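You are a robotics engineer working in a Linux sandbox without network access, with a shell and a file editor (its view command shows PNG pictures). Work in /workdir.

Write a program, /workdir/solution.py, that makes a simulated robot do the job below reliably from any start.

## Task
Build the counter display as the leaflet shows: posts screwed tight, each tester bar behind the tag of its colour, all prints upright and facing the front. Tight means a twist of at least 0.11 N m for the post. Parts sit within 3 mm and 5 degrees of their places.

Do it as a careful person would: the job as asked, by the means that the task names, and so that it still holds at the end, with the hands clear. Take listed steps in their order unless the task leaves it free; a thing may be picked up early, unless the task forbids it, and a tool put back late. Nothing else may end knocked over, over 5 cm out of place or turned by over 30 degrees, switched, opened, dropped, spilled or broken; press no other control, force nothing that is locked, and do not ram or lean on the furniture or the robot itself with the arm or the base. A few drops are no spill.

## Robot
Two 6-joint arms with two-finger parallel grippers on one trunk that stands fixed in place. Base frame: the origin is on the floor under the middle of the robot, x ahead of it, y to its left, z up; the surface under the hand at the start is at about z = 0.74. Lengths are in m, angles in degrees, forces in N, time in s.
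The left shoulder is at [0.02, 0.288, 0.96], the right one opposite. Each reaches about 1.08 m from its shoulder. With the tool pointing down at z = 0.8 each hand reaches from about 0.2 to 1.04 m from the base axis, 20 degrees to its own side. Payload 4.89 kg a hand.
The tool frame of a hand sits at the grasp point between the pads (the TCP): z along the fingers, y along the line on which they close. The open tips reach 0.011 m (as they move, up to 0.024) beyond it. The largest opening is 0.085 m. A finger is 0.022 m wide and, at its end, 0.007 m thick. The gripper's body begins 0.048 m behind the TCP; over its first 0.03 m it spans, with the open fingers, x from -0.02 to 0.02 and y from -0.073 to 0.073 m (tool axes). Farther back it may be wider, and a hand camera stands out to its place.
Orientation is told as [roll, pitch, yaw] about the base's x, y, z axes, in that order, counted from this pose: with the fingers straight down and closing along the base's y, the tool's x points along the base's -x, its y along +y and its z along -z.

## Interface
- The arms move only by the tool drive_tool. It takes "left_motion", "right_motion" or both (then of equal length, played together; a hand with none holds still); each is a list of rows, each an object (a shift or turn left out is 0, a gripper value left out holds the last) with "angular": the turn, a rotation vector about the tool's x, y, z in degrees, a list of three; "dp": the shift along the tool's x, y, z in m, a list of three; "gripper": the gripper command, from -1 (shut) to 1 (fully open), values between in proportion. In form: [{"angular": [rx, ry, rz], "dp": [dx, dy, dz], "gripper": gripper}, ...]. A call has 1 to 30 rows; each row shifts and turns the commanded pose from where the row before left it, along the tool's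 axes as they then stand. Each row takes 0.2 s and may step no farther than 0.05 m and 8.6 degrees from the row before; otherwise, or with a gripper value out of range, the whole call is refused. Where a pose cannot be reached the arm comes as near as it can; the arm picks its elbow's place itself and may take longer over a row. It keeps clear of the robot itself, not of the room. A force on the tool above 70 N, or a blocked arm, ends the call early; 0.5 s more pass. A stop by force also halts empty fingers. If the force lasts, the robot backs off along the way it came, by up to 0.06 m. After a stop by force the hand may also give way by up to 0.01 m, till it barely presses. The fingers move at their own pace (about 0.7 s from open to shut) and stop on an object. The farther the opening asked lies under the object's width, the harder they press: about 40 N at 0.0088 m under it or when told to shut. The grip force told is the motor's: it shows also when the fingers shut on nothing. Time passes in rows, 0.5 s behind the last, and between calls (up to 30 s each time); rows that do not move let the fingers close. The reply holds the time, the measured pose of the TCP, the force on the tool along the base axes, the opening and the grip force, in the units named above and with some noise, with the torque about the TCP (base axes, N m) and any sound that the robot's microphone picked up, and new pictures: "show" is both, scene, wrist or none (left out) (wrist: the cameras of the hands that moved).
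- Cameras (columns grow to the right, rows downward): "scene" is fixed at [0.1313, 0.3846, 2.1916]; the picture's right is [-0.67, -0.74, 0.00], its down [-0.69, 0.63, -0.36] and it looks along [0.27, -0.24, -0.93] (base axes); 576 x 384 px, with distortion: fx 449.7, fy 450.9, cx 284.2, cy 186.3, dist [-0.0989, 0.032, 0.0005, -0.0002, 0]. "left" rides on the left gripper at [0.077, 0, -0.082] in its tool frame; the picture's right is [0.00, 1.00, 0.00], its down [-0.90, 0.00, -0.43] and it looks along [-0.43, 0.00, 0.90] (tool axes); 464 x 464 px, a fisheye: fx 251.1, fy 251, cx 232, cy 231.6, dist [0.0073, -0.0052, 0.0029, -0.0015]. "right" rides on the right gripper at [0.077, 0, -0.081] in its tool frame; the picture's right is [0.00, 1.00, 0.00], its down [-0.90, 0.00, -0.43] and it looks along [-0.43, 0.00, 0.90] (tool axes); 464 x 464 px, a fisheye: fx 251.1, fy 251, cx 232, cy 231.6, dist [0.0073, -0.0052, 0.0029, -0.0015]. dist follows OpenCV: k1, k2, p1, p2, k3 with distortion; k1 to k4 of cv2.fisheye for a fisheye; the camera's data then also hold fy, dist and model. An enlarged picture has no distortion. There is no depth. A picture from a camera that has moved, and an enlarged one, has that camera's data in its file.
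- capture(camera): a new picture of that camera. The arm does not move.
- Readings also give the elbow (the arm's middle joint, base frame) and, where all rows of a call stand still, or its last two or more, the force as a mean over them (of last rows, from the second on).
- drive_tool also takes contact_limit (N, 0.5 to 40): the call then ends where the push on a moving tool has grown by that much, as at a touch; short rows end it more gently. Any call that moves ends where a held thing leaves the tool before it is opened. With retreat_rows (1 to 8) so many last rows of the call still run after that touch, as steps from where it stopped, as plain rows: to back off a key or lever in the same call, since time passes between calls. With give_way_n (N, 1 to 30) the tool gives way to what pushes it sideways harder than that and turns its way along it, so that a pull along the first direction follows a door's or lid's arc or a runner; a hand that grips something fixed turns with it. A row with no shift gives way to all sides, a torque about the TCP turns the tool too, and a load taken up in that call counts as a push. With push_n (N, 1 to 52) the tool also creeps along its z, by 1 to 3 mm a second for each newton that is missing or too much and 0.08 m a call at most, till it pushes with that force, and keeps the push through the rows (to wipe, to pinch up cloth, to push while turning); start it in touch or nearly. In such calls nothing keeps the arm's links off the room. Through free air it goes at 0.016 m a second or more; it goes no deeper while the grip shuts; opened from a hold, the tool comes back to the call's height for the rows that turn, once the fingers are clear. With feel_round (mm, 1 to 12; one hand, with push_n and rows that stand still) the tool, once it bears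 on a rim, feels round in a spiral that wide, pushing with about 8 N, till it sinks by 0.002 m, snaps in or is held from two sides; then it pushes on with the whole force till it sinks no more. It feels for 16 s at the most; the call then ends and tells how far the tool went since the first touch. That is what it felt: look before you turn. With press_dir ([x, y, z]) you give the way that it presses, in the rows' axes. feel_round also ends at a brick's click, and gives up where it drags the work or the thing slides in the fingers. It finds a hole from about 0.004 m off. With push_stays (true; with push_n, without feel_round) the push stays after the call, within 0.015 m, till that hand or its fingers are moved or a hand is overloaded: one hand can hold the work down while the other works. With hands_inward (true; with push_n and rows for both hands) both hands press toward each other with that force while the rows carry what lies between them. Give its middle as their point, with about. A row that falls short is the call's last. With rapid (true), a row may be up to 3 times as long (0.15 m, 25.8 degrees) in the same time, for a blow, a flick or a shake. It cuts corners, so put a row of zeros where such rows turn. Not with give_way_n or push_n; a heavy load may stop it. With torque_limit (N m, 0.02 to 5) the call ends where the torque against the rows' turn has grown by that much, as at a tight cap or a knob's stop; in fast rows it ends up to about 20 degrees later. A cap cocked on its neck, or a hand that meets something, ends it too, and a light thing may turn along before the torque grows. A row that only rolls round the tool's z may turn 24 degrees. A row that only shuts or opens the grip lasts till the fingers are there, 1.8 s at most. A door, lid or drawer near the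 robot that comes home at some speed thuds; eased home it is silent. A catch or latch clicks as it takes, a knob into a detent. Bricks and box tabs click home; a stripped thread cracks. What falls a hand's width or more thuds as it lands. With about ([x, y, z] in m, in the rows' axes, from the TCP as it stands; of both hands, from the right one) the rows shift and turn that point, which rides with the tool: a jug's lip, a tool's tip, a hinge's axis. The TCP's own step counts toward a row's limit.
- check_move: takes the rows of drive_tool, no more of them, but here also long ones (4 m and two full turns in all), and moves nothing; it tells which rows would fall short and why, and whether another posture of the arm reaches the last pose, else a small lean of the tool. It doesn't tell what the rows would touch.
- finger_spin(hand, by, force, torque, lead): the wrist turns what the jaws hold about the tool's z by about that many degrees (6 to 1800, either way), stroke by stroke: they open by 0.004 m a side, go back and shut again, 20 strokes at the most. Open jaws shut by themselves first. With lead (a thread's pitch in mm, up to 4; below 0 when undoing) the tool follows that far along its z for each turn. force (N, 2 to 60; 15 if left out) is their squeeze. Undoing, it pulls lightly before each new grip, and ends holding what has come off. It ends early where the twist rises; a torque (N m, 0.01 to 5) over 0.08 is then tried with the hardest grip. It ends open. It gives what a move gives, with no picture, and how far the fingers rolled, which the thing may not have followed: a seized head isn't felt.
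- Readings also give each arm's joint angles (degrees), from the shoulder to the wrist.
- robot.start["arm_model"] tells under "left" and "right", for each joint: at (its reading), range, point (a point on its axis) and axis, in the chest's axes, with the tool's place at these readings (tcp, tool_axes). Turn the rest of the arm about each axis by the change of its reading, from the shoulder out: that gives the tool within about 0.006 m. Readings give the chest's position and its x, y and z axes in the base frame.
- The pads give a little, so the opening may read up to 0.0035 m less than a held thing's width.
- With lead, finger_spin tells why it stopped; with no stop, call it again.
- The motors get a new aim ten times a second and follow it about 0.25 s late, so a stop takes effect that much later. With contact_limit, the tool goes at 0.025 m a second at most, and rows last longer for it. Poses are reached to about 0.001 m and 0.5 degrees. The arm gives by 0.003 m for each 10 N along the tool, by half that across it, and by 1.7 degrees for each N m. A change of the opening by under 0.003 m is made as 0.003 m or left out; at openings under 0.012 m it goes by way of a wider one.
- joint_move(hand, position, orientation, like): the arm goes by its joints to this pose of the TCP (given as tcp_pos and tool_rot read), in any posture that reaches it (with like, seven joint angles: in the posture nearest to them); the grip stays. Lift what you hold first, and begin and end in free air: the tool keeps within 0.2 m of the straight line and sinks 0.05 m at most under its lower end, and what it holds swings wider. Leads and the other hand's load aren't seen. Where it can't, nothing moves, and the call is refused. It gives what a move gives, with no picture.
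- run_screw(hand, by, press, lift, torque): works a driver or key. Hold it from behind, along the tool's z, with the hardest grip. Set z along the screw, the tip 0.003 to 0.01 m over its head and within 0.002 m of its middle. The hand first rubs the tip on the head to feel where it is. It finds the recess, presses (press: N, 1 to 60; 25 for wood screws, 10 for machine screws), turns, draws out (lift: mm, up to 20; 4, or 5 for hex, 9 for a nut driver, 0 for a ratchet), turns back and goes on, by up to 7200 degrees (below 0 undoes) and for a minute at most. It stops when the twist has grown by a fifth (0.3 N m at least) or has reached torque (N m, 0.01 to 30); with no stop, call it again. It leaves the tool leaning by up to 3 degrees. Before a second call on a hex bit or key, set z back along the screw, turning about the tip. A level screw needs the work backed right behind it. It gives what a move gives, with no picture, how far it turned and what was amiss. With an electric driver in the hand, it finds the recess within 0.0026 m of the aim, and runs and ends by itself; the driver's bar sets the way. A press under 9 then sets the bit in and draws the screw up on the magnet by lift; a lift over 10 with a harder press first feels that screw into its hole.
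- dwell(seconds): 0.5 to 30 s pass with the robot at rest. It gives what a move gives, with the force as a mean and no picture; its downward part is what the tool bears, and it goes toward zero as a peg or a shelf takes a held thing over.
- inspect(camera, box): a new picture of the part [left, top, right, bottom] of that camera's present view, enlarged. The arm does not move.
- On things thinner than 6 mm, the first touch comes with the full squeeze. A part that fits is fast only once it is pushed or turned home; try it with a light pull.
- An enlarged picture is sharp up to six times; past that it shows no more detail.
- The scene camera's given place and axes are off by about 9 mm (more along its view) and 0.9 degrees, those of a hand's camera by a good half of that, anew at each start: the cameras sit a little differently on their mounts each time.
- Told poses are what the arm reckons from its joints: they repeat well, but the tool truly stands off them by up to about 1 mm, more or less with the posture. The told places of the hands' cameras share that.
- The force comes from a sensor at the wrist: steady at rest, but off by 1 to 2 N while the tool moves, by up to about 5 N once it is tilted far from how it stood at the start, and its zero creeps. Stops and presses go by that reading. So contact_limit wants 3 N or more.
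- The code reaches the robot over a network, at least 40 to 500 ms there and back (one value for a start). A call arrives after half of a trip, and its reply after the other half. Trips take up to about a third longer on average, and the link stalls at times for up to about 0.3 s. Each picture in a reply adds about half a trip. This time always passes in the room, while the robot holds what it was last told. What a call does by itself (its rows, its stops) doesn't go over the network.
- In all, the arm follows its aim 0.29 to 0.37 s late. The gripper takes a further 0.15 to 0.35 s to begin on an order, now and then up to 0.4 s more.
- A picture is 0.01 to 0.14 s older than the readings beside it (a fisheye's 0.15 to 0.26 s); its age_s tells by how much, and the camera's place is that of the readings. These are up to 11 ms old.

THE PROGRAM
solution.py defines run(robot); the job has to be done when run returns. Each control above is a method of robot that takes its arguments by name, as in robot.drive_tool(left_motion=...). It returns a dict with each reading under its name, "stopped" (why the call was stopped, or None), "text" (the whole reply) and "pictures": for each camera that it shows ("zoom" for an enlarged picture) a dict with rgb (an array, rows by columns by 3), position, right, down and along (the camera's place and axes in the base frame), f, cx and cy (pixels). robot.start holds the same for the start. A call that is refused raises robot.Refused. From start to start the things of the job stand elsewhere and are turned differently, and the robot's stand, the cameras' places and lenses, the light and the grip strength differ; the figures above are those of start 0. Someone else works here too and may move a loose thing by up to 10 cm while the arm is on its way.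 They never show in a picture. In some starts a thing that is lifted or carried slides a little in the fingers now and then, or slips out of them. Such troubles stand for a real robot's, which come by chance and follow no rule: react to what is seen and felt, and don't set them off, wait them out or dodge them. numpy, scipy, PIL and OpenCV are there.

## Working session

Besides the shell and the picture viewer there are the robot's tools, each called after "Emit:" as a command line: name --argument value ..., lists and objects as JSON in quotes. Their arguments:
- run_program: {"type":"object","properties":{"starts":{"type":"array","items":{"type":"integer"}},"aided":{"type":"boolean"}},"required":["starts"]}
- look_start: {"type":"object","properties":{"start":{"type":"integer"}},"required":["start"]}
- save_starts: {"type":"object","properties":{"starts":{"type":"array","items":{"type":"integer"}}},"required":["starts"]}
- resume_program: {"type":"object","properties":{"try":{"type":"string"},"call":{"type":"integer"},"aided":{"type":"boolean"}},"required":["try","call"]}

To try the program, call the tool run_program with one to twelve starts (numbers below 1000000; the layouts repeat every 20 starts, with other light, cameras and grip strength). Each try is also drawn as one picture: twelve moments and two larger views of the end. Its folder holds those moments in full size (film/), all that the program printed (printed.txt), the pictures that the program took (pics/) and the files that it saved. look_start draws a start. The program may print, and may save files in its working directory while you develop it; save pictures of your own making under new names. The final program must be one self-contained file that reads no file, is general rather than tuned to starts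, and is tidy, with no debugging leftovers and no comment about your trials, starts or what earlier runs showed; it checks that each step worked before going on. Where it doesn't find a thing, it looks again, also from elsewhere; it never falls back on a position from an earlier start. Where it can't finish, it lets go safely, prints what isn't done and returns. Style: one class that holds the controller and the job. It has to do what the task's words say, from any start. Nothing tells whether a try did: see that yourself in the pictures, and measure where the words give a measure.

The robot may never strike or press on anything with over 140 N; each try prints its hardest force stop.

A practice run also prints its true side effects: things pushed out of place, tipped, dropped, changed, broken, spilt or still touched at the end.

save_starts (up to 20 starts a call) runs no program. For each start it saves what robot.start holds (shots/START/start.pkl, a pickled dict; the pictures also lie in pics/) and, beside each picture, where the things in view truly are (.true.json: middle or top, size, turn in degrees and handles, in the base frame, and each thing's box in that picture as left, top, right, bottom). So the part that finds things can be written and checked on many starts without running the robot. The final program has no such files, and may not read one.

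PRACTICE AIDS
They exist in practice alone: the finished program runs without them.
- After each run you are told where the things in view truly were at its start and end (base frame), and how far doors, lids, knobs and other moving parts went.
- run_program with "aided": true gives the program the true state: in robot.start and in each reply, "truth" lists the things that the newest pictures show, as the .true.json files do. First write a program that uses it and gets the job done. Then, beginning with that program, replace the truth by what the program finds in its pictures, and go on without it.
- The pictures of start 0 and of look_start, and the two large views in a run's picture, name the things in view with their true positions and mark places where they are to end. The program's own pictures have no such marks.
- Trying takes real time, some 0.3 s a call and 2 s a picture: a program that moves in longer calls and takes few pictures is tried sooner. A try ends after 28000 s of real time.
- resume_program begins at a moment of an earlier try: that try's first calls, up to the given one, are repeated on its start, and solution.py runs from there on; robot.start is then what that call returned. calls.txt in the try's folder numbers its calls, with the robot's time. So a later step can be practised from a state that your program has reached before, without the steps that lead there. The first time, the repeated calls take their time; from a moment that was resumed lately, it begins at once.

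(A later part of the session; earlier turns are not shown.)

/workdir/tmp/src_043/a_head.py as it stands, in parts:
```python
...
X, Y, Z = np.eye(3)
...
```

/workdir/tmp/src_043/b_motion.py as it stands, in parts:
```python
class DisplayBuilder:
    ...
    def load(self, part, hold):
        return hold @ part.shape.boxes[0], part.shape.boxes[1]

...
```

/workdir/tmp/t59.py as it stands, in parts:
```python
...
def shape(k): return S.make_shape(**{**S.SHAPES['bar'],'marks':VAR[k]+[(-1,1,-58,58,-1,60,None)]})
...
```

View /workdir/tmp/b.png

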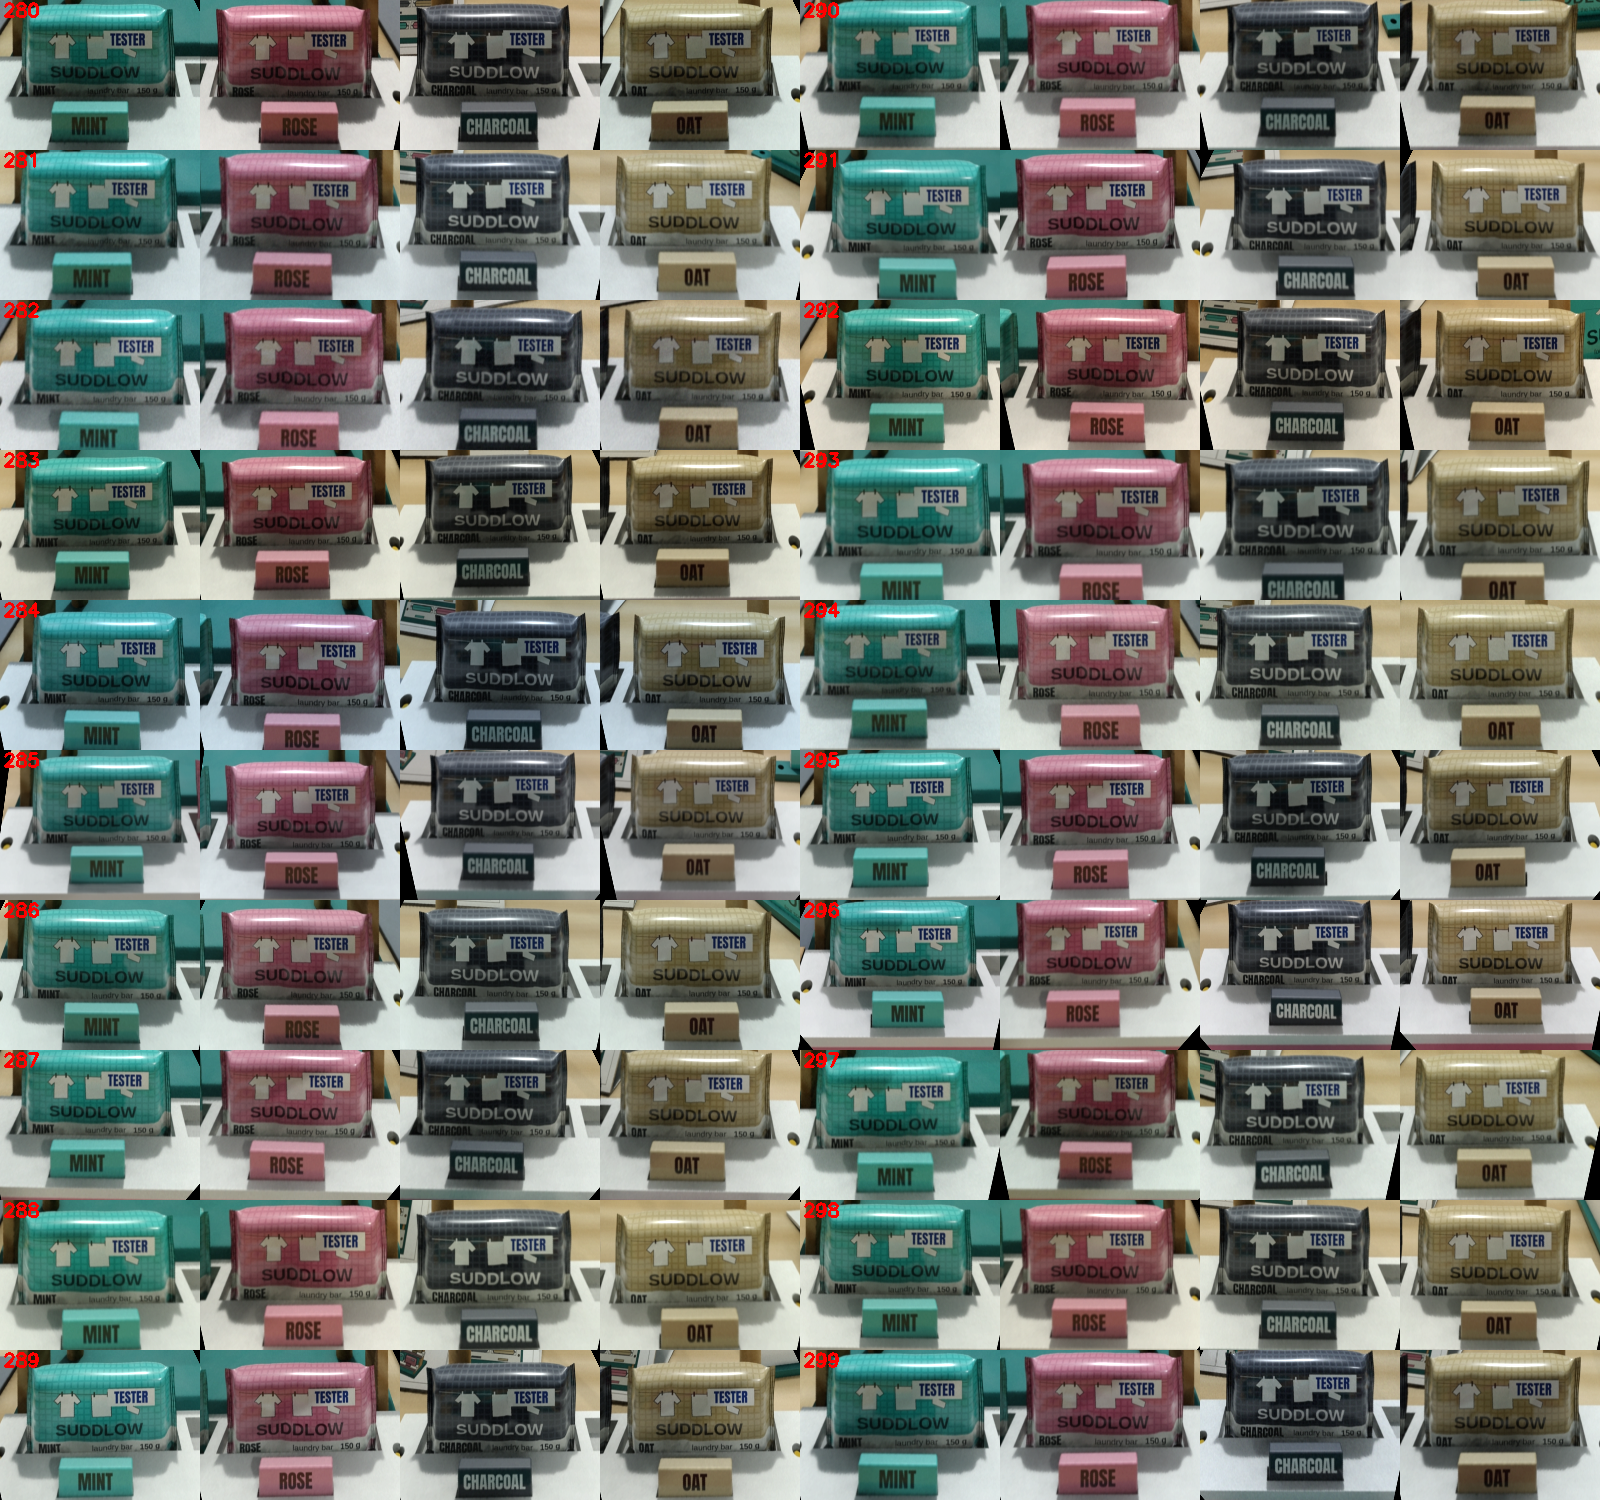

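View /workdir/tmp/a.png

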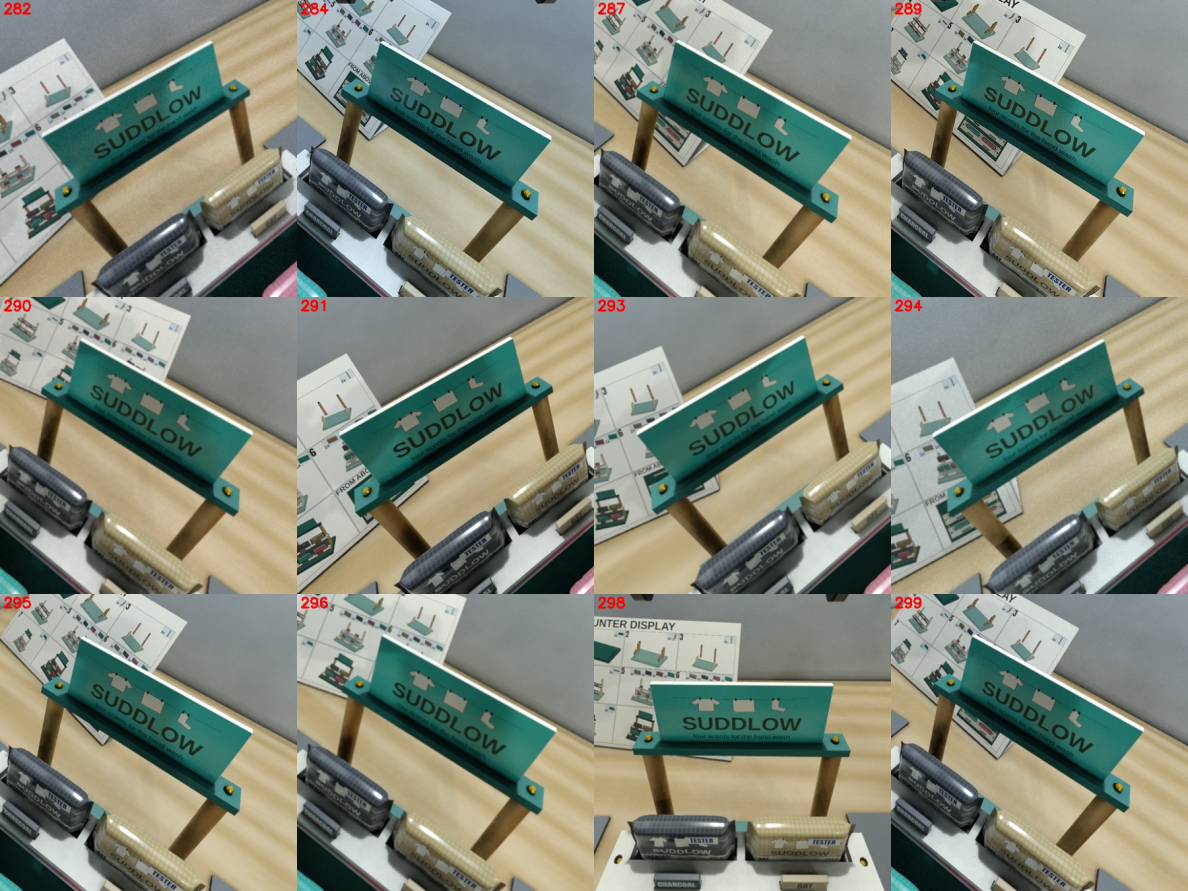

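```bash
cd /workdir; cat src/e_trace.py | grep -v "#DEV" | sed -n 1,150p | grep -n "def \|\"\"\"" ; grep -n "def watch" -A22 src/e_trace.py; grep -n "def locate" -A26 src/e_*.py | cut -d- -f3-; grep -n "def miss" -A10 src/e_*.py | cut -d- -f3-
```

```text
4:    def watch(self, part):
5:        """Takes overviews of the part's way to its place, to compare with if it should fall."""
12:    def look_again(self, before):
13:        """Takes the same overviews anew."""
22:    def novelty(self, old, new):
23:        """How much each pixel of a picture differs from an older one, from 0 to 1."""
32:    def unmoved(self, part, views):
33:        """Whether the overviews are as before where the part stood then."""
40:    def new_space(self, part, views):
41:        """The first of a block of cells over the table, and how surely each holds something new; NaN where unseen."""
57:    def filling(self, part, origin, space, lump):
58:        """Poses, turned any way, in which the part fills a lump of the new space."""
63:        def fill(poses, step=1):
67:        def scatter(turns):
85:    def upset(self, part, pose):
86:        """From 0 to 1, how far a pose is turned from the part's last known one."""
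90:    def levelled(self, part, pose):
91:        """The pose, laid flat if it has a tag or bar lying aslant in the open, where nothing would prop it up."""
98:    def fit_lump(self, part, views, origin, space, lump):
99:        """The part's best pose in a lump of the new space, and its score."""
111:    def lumps(self, part, origin, space):
112:        """The likeliest lumps of new space, as their cells: large, resting on something and near the fall."""
122:    def trace(self, part):
123:        """Finds the part, however it lies, where the overviews have changed. Tells whether it is there."""
4:    def watch(self, part):
5-        """Takes overviews of the part's way to its place, to compare with if it should fall."""
6-        ends = np.array([self.middle(part), self.middle(part, self.place(part))])[:, :2]
7-        area = np.ravel([ends.min(0) - 0.13, ends.max(0) + 0.13], "F")
8-        part.before = Record(pose=part.pose, area=area, views=self.look_over(area, 3))
9-        for view in part.before.views:
10-            del view.edge_distance, view.rgb
11-
12-    def look_again(self, before):
13-        """Takes the same overviews anew."""
14-        views = []
15-        for view in before.views:
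16-            self.park(OTHER[view.hand])
17-            self.grip(view.hand, 0.085)
18-            self.travel(view.hand, view.tool)
19-            views.append(self.photograph(view.hand, self.corners_of(before.area)))
20-        return views
21-
22-    def novelty(self, old, new):
23-        """How much each pixel of a picture differs from an older one, from 0 to 1."""
24-        rays = new.rays @ new.camera[:3, :3].T
25-        floor = new.camera[:3, 3] + rays * (new.camera[2, 3] - self.table) / np.maximum(-rays[..., 2:], 0.3)
26-        warp = cv2.resize(np.float32(project(old, floor)[0]), new.hues.shape[1::-1])
src/e_find.py:116:    def locate(self, part):
        """Finds a part again that isn't where it was, first nearby and then all over the table."""
        part.lost, unseen = True, self.unseen
        shape, middle = self.seen_as(part).shape, self.middle(self.base if part.pose is None else part)
        top = self.table + np.ptp(shape.corners[:, 2]) + 0.01
        self.unseen = unseen + [boxes_of([(*square(middle, 0.1 + shape.size / 2), 0, top)], 1)]
        try:
            if part.before and self.trace(part):
                return
            for reach, facing in ((0.12, []), (0.2, [-X])):
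                views = self.look_over(square(middle, reach + shape.size / 6), 3, facing=facing)
                if self.pick_out(part, views, square(middle, reach)):
                    return
            if self.DROP: raise RuntimeError("nowhere")  #DEV
            if part is not self.base:
                self.sweep([part], False)
        finally:
            self.unseen = unseen
        if part.lost:
            raise RuntimeError(f"the {part.name} is nowhere to be seen")

    def close_views(self, hand, points):
        """A wide picture and one enlarged on those of the points that lie nearest to the tool's axis."""
        tool = self.tool(hand)
        local = np.clip(carry(inverse(tool), points), (-0.06, -0.045, 0), (0.055, 0.045, 1))
        return [self.photograph(hand), self.photograph(hand, carry(tool, local))]
```

```bash
cd /workdir; cat > tmp/seq.py <<'E'
import sys,glob,json,numpy as np,re
# picks are seen as a plain picture followed by its enlargement; list those with the jaws' camera position relative to the base
for r in sorted(glob.glob('/workdir/runs/04[34]_start*'),key=lambda r:r[-3:]):
    C=[l.split() for l in open(r+'/calls.txt') if l[0].isdigit()]
    s=''.join({'drive_tool':'d','capture':'c','inspect':'i','finger_spin':'S'}.get(c[3],'?') for c in C)
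    print(r[-3:],len(s),'pairs',s.count('ci'),'lone captures',len(re.findall('c(?!i)',s)),'lone zooms',len(re.findall('(?<!c)i',s)))
E
python tmp/seq.py; cat runs/044_start296/pics/$(ls runs/044_start296/pics | grep json | sed -n 20p)
```

```text
280 535 pairs 40 lone captures 70 lone zooms 21
281 503 pairs 38 lone captures 68 lone zooms 22
282 479 pairs 37 lone captures 57 lone zooms 28
283 482 pairs 37 lone captures 59 lone zooms 22
284 470 pairs 39 lone captures 59 lone zooms 22
285 531 pairs 41 lone captures 59 lone zooms 37
286 477 pairs 37 lone captures 58 lone zooms 23
287 532 pairs 40 lone captures 58 lone zooms 23
288 519 pairs 43 lone captures 64 lone zooms 24
289 479 pairs 36 lone captures 60 lone zooms 22
290 476 pairs 38 lone captures 57 lone zooms 24
291 504 pairs 40 lone captures 60 lone zooms 23
292 518 pairs 41 lone captures 62 lone zooms 27
293 489 pairs 39 lone captures 60 lone zooms 23
294 476 pairs 36 lone captures 59 lone zooms 22
295 496 pairs 39 lone captures 63 lone zooms 21
296 676 pairs 47 lone captures 77 lone zooms 28
297 600 pairs 52 lone captures 64 lone zooms 23
298 592 pairs 46 lone captures 70 lone zooms 28
299 561 pairs 39 lone captures 81 lone zooms 23
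{"position": [0.5773, -0.3028, 1.0899], "right": [-1.0, 0.0012, 0.0009], "down": [0.0015, 0.9045, 0.4265], "along": [-0.0002, 0.4265, -0.9045], "f": 251.1, "cx": 232.0, "cy": 231.6, "fy": 251.0, "dist": [0.0073, -0.0052, 0.0029, -0.0015], "model": "fisheye", "age_s": 0.201}
```

```bash
cd /workdir; cat > tmp/slips.py <<'E'
import sys,glob,json,numpy as np,re,cv2
out=[]
for r in sorted(glob.glob('/workdir/runs/04[34]_start*'),key=lambda r:r[-3:]):
    F=sorted(glob.glob(r+'/pics/*.json'),key=lambda p:int(p.split('/')[-1].split('_')[0])); F=[f for f in F if not f.split('/')[-1].startswith('000')]
    D=[json.load(open(f)) for f in F]; P=np.array([d['position']+d['along'] for d in D]); Z=['zoom' in f for f in F]
    same=lambda i,j: np.abs(P[i,:3]-P[j,:3]).max()<.003 and np.abs(P[i,3:]-P[j,3:]).max()<.03
    # an overview triple retaken after close views, with the same order
    hits=[]
    for j in range(len(F)-2):
        for i in range(max(0,j-40),j-3):
            if all(same(i+k,j+k) and Z[i+k]==Z[j+k] for k in range(3)) and not any(same(j+k,j+k+1) for k in range(2)):
                hits.append((i,j)); break
    print(r[-3:],[(F[i].split('/')[-1][:3],F[j].split('/')[-1][:3]) for i,j in hits])
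    out+=[(r[-3:],F[i:i+3],F[j:j+3],F[j+3:j+9]) for i,j in hits]
import pickle; pickle.dump(out,open('/workdir/tmp/slips.pkl','wb'))
E
python tmp/slips.py
```

```text
280 [('070', '088'), ('073', '091'), ('257', '273')]
281 [('263', '277')]
282 []
283 []
284 []
285 [('415', '433')]
286 []
287 []
288 []
289 []
290 []
291 []
292 [('410', '426'), ('410', '443'), ('412', '446')]
293 []
294 []
295 [('373', '389')]
296 [('278', '293'), ('278', '320'), ('278', '350')]
297 [('436', '453'), ('436', '474'), ('438', '477')]
298 [('072', '095'), ('278', '294'), ('364', '380'), ('366', '383')]
299 [('228', '245'), ('228', '273'), ('228', '298')]
```

```bash
cd /workdir; cat > tmp/slips2.py <<'E'
import pickle,cv2,numpy as np,json
out=pickle.load(open('/workdir/tmp/slips.pkl','rb')); ims=[]; seen=set()
for s,A,B,N in out:
    k=int(B[0].split('/')[-1][:3])
    if any(s==t and abs(k-j)<6 for t,j in seen): continue
    seen.add((s,k)); best=None
    for a,b in zip(A,B):
        x,y=[cv2.imread(f[:-4]+'png') for f in (a,b)]
        if x.shape!=y.shape: continue
        u,v=[cv2.GaussianBlur(np.float32(i),(0,0),2) for i in (x,y)]; d=cv2.GaussianBlur(np.abs(u/u.mean()-v/v.mean()).sum(2),(0,0),10); d[:130]=0
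        if not best or d.max()>best[0]: best=d.max(),x,y,np.unravel_index(d.argmax(),d.shape),json.load(open(b))
    _,x,y,(r,c),d=best; r,c=np.clip([r,c],90,np.array(x.shape[:2])-90)
    p=[cv2.resize(np.clip(i*(215/np.percentile(i,97)),0,255).astype(np.uint8)[r-90:r+90,c-90:c+90],(260,260)) for i in (x,y)]
    if d['down'][2]>0: p=[i[::-1,::-1] for i in p]
    im=np.hstack(p).copy(); cv2.putText(im,'%s:%d'%(s,k),(3,18),0,.6,(0,0,255),2); im[:,-3:]=255; im[-3:]=255; ims.append(im)
while len(ims)%3: ims.append(ims[0]*0)
cv2.imwrite('/workdir/tmp/a.png',np.vstack([np.hstack(ims[i:i+3]) for i in range(0,len(ims),3)]))
E
python tmp/slips2.py
```

```text
(no output)
```

View /workdir/tmp/a.png

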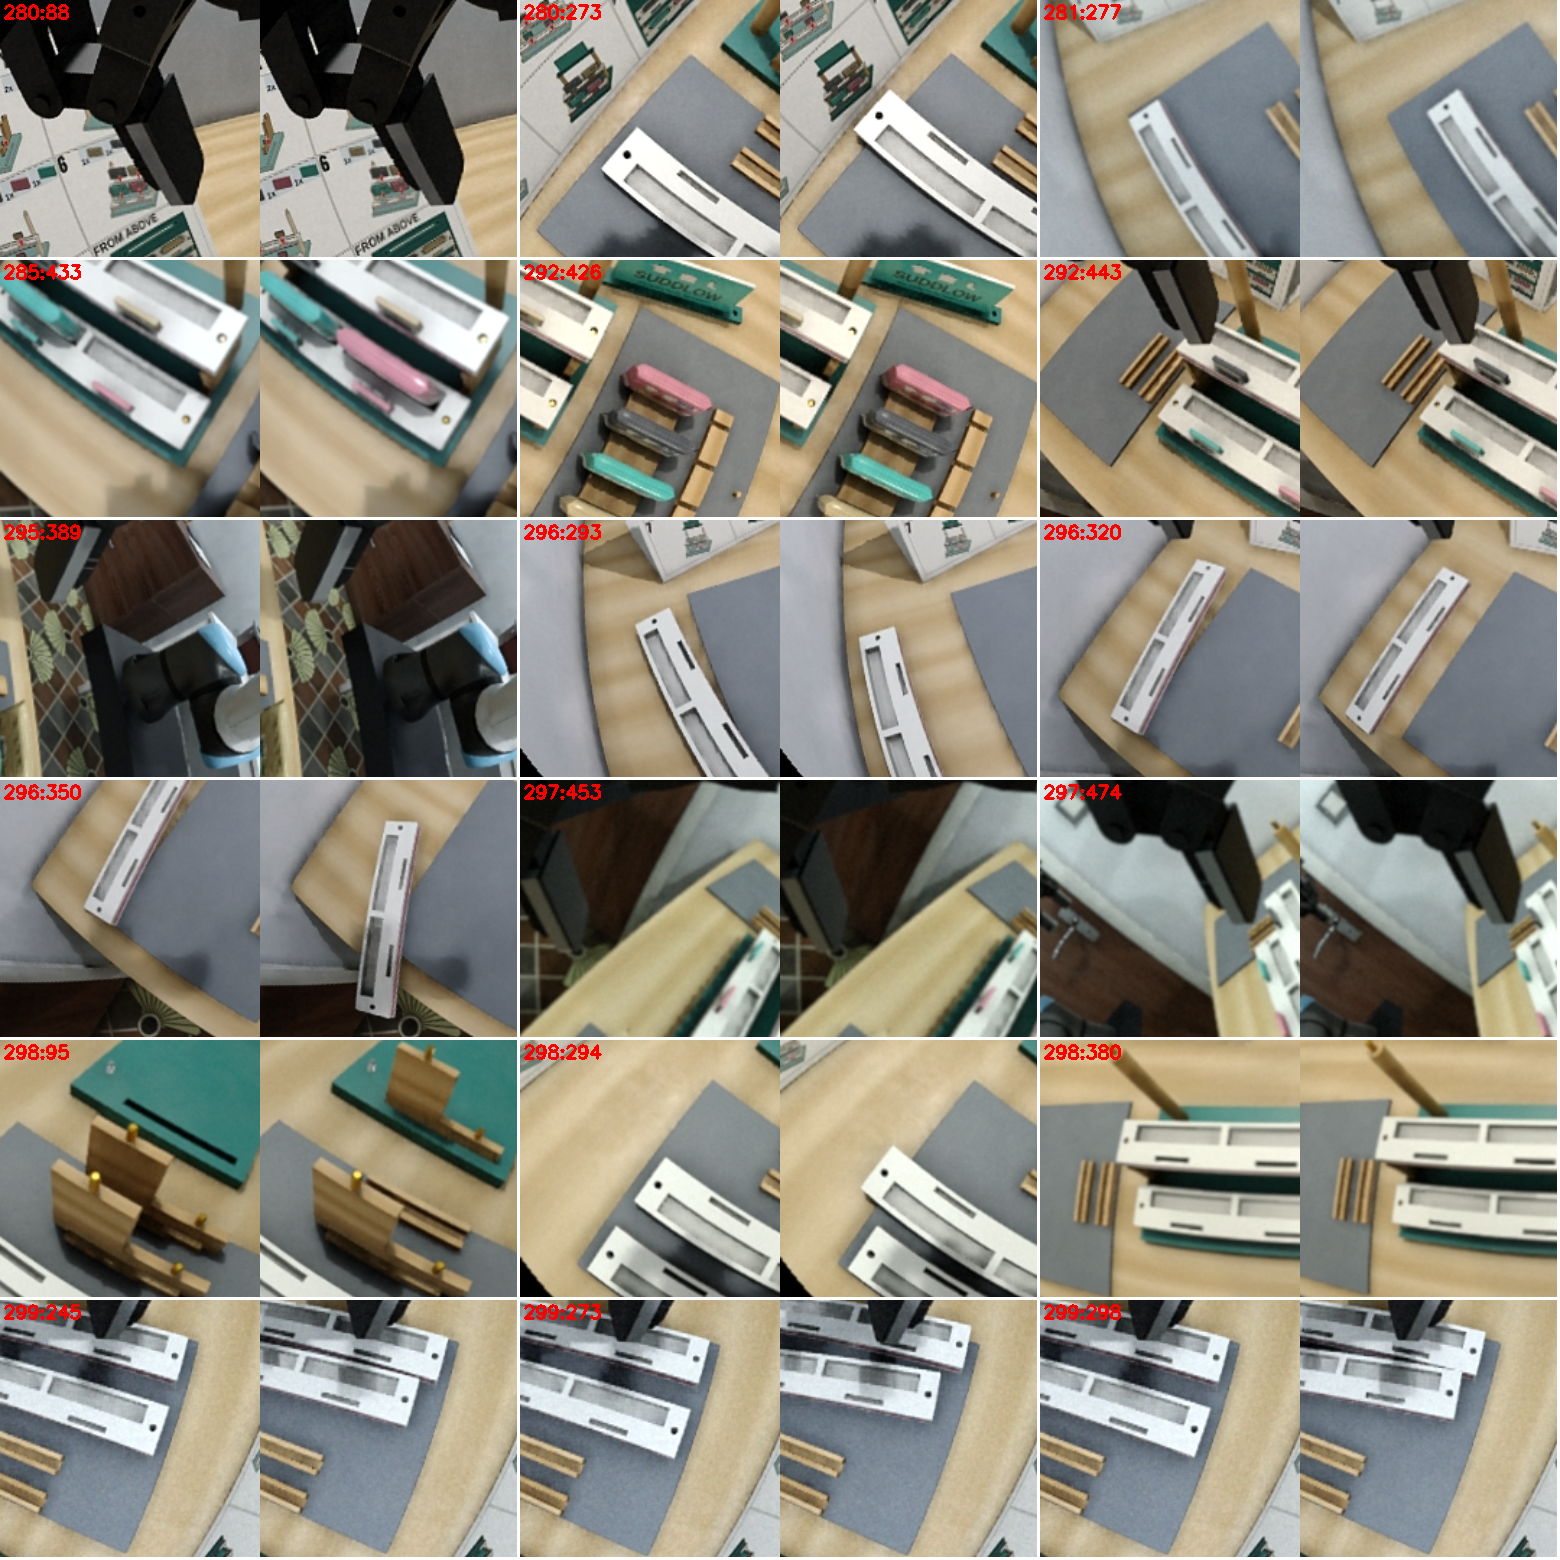

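```bash
cd /workdir; cat > tmp/strip.py <<'E'
import sys,glob,json,cv2,numpy as np
ims=[]
for a in sys.argv[1:]:
    s,lo,hi=a.split(':'); r=glob.glob('/workdir/runs/04[34]_start'+s)[0]
    F=sorted(glob.glob(r+'/pics/*.png'),key=lambda p:int(p.split('/')[-1].split('_')[0])); N=[int(f.split('/')[-1].split('_')[0]) for f in F]
    for i,(f,n) in enumerate(zip(F,N)):
        if int(lo)<=n<=int(hi) and 'zoom' not in f and i+1<len(F) and 'zoom' in F[i+1] and N[i+1]==n+1:
            im=cv2.imread(f)[::-1,::-1]; im=cv2.resize(np.clip(im*(215/np.percentile(im,97)),0,255).astype(np.uint8),(260,260),interpolation=cv2.INTER_AREA)
            cv2.putText(im,'%s:%d'%(s,n),(3,18),0,.6,(0,0,255),2); ims.append(im)
while len(ims)%6: ims.append(ims[0]*0)
cv2.imwrite('/workdir/tmp/a.png',np.vstack([np.hstack(ims[i:i+6]) for i in range(0,len(ims),6)]))
E
python tmp/strip.py 296:278:420 299:228:335; python - <<'E'
import glob
r='/workdir/runs/044_start296'
print(' '.join(f.split('/')[-1][:-4] for f in sorted(glob.glob(r+'/pics/*.png')) if 275<=int(f.split('/')[-1][:3])<=400))
print(' '.join('%s:%s:%s'%(c[0],c[1][:-2],c[3][0]) for c in map(str.split,open(r+'/calls.txt')) if c[0].isdigit() and 245<=int(c[0])<=365))
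E
```

```text
278_left 280_left 282_left 285_left 286_zoom 293_left 297_left 300_left 303_zoom 305_left 307_left 309_left 320_left 323_left 326_left 330_zoom 333_left 335_left 337_left 340_left 341_zoom 350_left 353_left 356_left 359_left 361_left 363_left 365_left 369_left 370_zoom 376_left 377_zoom 379_left 380_zoom 387_zoom 391_right 394_right 396_right 399_right 400_zoom
245:868:i 246:872:d 247:874:d 248:876:d 249:878:d 250:879:d 251:884:d 252:884:c 253:885:d 254:890:d 255:890:c 256:891:d 257:897:d 258:897:c 259:899:d 260:904:d 261:904:i 262:909:d 263:909:c 264:916:d 265:916:c 266:921:d 267:922:c 268:939:d 269:946:d 270:948:d 271:955:d 272:959:d 273:961:d 274:963:d 275:965:d 276:970:d 277:970:c 278:971:d 279:976:d 280:976:c 281:977:d 282:983:d 283:983:c 284:986:d 285:990:d 286:990:i 287:997:d 288:998:d 289:998:c 290:1004:d 291:1004:c 292:1008:d 293:1008:c 294:1020:d 295:1025:d 296:1025:c 297:1026:i 298:1030:d 299:1032:d 300:1034:d 301:1036:d 302:1037:d 303:1039:d 304:1044:d 305:1044:c 306:1045:d 307:1050:d 308:1050:c 309:1051:d 310:1057:d 311:1057:c 312:1059:d 313:1063:d 314:1063:c 315:1070:d 316:1070:c 317:1075:d 318:1075:c 319:1080:d 320:1081:c 321:1096:d 322:1101:d 323:1102:c 324:1102:i 325:1106:d 326:1108:d 327:1110:d 328:1117:d 329:1120:d 330:1120:c 331:1120:i 332:1124:d 333:1124:c 334:1125:i 335:1128:d 336:1134:d 337:1135:d 338:1137:d 339:1138:d 340:1144:d 341:1144:i 342:1147:d 343:1151:d 344:1156:d 345:1156:c 346:1160:d 347:1161:c 348:1167:d 349:1167:c 350:1170:d 351:1174:d 352:1174:c 353:1175:i 354:1179:d 355:1180:d 356:1183:d 357:1188:d 358:1188:c 359:1188:i 360:1191:d 361:1196:d 362:1198:d 363:1200:d 364:1202:d 365:1207:d
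```

View /workdir/tmp/a.png

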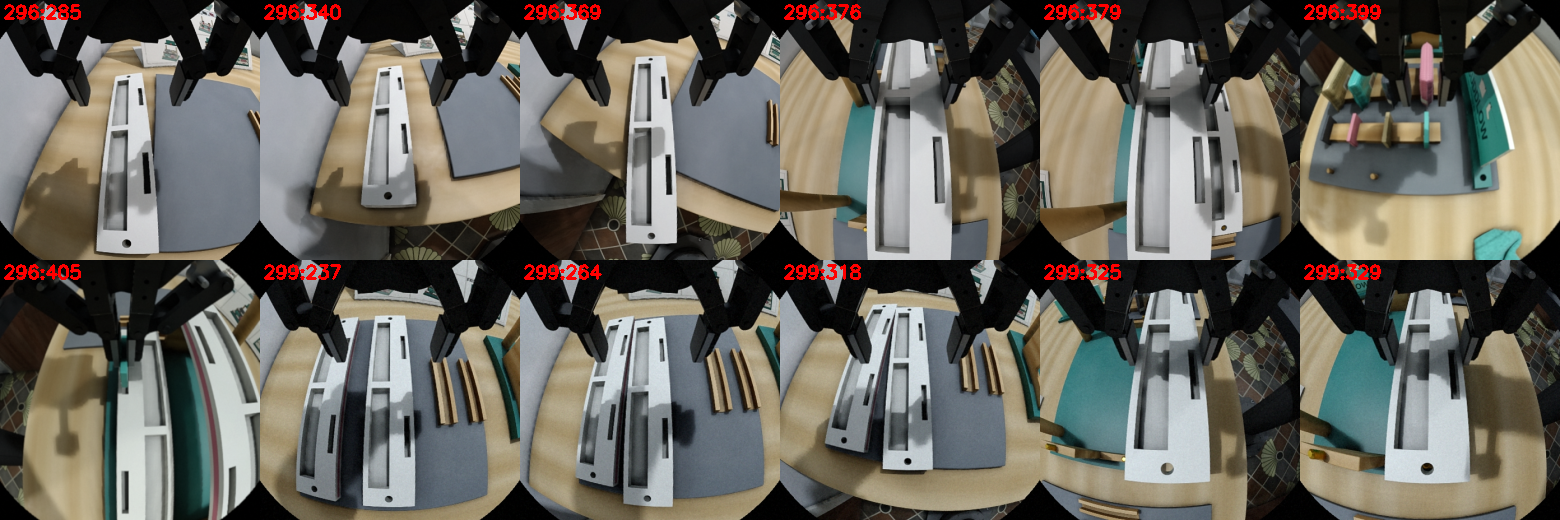

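```bash
cd /workdir; grep -h "TROUBLE" runs/03[2358]*/log.txt | cut -c6- | sort | uniq -c | sort -rn; ls -d runs/03[2358]* | wc -l; grep -B4 -A3 "shelf has left" runs/03[358]*/log.txt | cut -c6-18,27-150 | head -70
```

```text
      6  TROUBLE no free way for the left hand
      3  TROUBLE the post has left the fingers
      2  TROUBLE the rose bar is nowhere to be seen
      2  TROUBLE the rose bar has left the fingers
      2  TROUBLE the jaws didn't close on the shelf
      2  TROUBLE the header doesn't sit in its place
      1  TROUBLE the shelf has left the fingers
      1  TROUBLE the rose tag has left the fingers
      1  TROUBLE the oat tag has left the fingers
      1  TROUBLE the oat bar has left the fingers
      1  TROUBLE the left hand met something on its way to the header
      1  TROUBLE the cheek has left the fingers
      1  TROUBLE no hand could take the post where it lay
      1  TROUBLE no hand can get at the rose bar
32
038_start251/ 851  plan shelf left cost 0.0 width 0.056 along [0. -0. -1.] [0. 0. 23.]
038_start251/ 862  follow shelf 0.71 [-0.4 0.6 1.2] [-1.1 0.3 0.] 
038_start251/ 869  shut left 0.056 38.3 [0.3, 0.1, 0.3]
038_start251/ 873  !stop left stopped in row 8 (left hand): the held thing left the tool; [0.027 -0.23 -0.022] [-0.005 -0.006 -1.045] [0.
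038_start251/ 874  TROUBLE the shelf has left the fingers
038_start251/ 893  unmoved 360 0.74
038_start251/ 915  trace shelf 0.60 5935 [557.7 344.9 762.6] [-6.1 5.2 82.9] 
038_start251/ 915  plan shelf left cost 0.4 width 0.056 along [0. -0.26 -0.97] [0. 3. 23.]
```

```bash
cd /workdir; cat > tmp/pat.py <<'E'
import pickle,glob,numpy as np
out=pickle.load(open('/workdir/tmp/slips.pkl','rb'))
for s,A,B,N in out:
    r=glob.glob('/workdir/runs/04[34]_start'+s)[0]
    F=sorted([f for f in glob.glob(r+'/pics/*.json') if not f.split('/')[-1].startswith('000')],key=lambda p:int(p.split('/')[-1].split('_')[0]))
    C=[l.split() for l in open(r+'/calls.txt') if l[0].isdigit()]; pc=[i for i,c in enumerate(C) if c[3] in('capture','inspect')]
    assert len(pc)==len(F),(len(pc),len(F))
    k=F.index(B[0]); a,b=pc[k-1],pc[k]
    print(s,B[0].split('/')[-1][:3],'call',C[a][0],C[a-1][3][0]+C[a][3][0],' '.join('%.1f'%(float(C[i][1])-float(C[i-1][1])) for i in range(a+1,b)))
E
python tmp/pat.py; grep -B5 -A4 "didn't close on the shelf" runs/03[2358]*/log.txt | cut -c6-18,27-150; diff <(cat tmp/src_039/[a-g]_*.py) <(cat src/[a-g]_*.py) | grep -c "^[<>]"
```

```text
280 088 call 60 ci 4.6 1.9 2.2 1.3 2.3 3.3
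280 091 call 67 dc 1.6 4.3
280 273 call 227 ci 4.7 1.5 2.4 1.7 4.0
281 277 call 231 ci 4.4 1.3 2.3 1.5 5.9
285 433 call 378 ci 3.9 1.5 2.2 3.5 1.0 1.7 4.8
292 426 call 370 ci 4.6 1.6 1.6 1.1 2.0 4.2
292 443 call 387 ci 4.3 1.7 1.5 1.0 2.0 4.3
292 446 call 394 dc 1.1 4.2
295 389 call 338 ci 3.8 1.3 2.2 0.4 1.7 4.4
296 293 call 245 ci 4.1 2.0 1.8 2.1 1.4 4.6
296 320 call 267 dc 17.4 6.8 2.6 6.7 4.0 1.8 2.2 2.0 5.0
296 350 call 297 ci 4.2 2.2 2.0 2.4 1.0 2.0 4.6
297 453 call 393 ci 4.6 1.9 2.4 2.0 1.3 2.0 6.4
297 474 call 413 ci 4.5 1.9 1.9 1.2 6.1 1.2 5.2
297 477 call 421 dc 1.5 4.5
298 095 call 68 ci 3.8 0.9 1.9 3.2
298 294 call 247 ci 4.1 1.2 2.1 1.3 5.2
298 380 call 328 ci 4.0 1.5 1.5 1.0 1.9 4.9
298 383 call 335 dc 1.0 4.4
299 245 call 200 ci 4.1 1.8 2.2 2.2 1.3 5.2
299 273 call 226 ci 4.2 1.9 2.4 2.2 1.4 5.0
299 298 call 248 dc 15.9 3.8 6.7 1.8 1.7 2.2 2.0 5.4
035_start217/ 894  seated shelf 0.77 0.54 [-0.3 -0.7 2.6] [-1.2 -0.2 0.5] 
035_start217/ 894 == shelf
035_start217/ 914  plan shelf left cost 0.0 width 0.056 along [0. -0. -1.] [0. 0. 23.]
035_start217/ 921  follow shelf 0.73 [-0.4 0.8 1.3] [-1.7 0.4 -0.] 
035_start217/ 929  shut left 0.0061 19.3 [-1.3, 2.5, 8.3]
035_start217/ 934  TROUBLE the jaws didn't close on the shelf
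035_start217/ 955  unmoved 360 0.8
035_start217/ 980  trace shelf 0.62 9685 [629.5 503.3 756.2] [-0.2 -0. 81.8] 
035_start217/ 980  plan shelf left cost 0.3 width 0.056 along [0. -0. -1.] [0. 0. 23.]
035_start217/ 998  follow shelf 0.71 [-0.1 0.8 1.3] [-0.3 0.4 0.] 

038_start240/ 750 == shelf
038_start240/ 770  plan shelf left cost 0.0 width 0.056 along [0. -0. -1.] [0. 0. 23.]
038_start240/ 781  follow shelf 0.71 [-0.3 -0.1 0.3] [-1. 0.1 0.] 
038_start240/ 786  !advance stopped in row 15 (left hand): the force on the tool changed by as much as was asked; the commanded pose now 
038_start240/ 789  shut left 0.0281 31.6 [-0.2, 2.4, 12.5]
038_start240/ 793  TROUBLE the jaws didn't close on the shelf
038_start240/ 809  unmoved 360 0.61
038_start240/ 834  trace shelf 0.56 4942 [545.6 379.5 756.1] [0.7 -0.8 91.6] 
038_start240/ 834  plan shelf left cost 0.3 width 0.056 along [0. -0. -1.] [0. 0. 23.]
038_start240/ 850  follow shelf 0.69 [-0.2 -0.2 1.9] [-1.3 0.1 0.] 
118
```

```bash
cd /workdir; for r in runs/043_start280 runs/044_start299; do cmp solution.py $r/solution.py && echo same; done; python - <<'E'
import ast,collections,re
s=open('solution.py').read(); t=ast.parse(s)
defs=[n.name for n in ast.walk(t) if isinstance(n,ast.FunctionDef)]+[x.id for n in t.body if isinstance(n,ast.Assign) for g in n.targets for x in ast.walk(g) if isinstance(x,ast.Name)]
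print('unused:',[d for d in defs if len(re.findall(r'\b%s\b'%d,s))<2 and d not in('__init__','run')])
print('classes:',[n.name for n in t.body if isinstance(n,ast.ClassDef)])
print('imports:',[ast.unparse(n) for n in ast.walk(t) if isinstance(n,(ast.Import,ast.ImportFrom))])
E
grep -nE "print\(|open\(|pickle|truth|\btrial|earlier run|start [0-9]" solution.py | grep -v read_print
```

```text
same
same
unused: []
classes: ['DisplayBuilder']
imports: ['import itertools', 'from types import SimpleNamespace as Record', 'import cv2', 'import numpy as np', 'from scipy import ndimage', 'from scipy.spatial.transform import Rotation']
1887:                print(f"The {hand} hand stays where it is: {trouble}.")
1905:            print(f"Stopped: {trouble}. Not done:", ", ".join(part.name for part in waiting))
```

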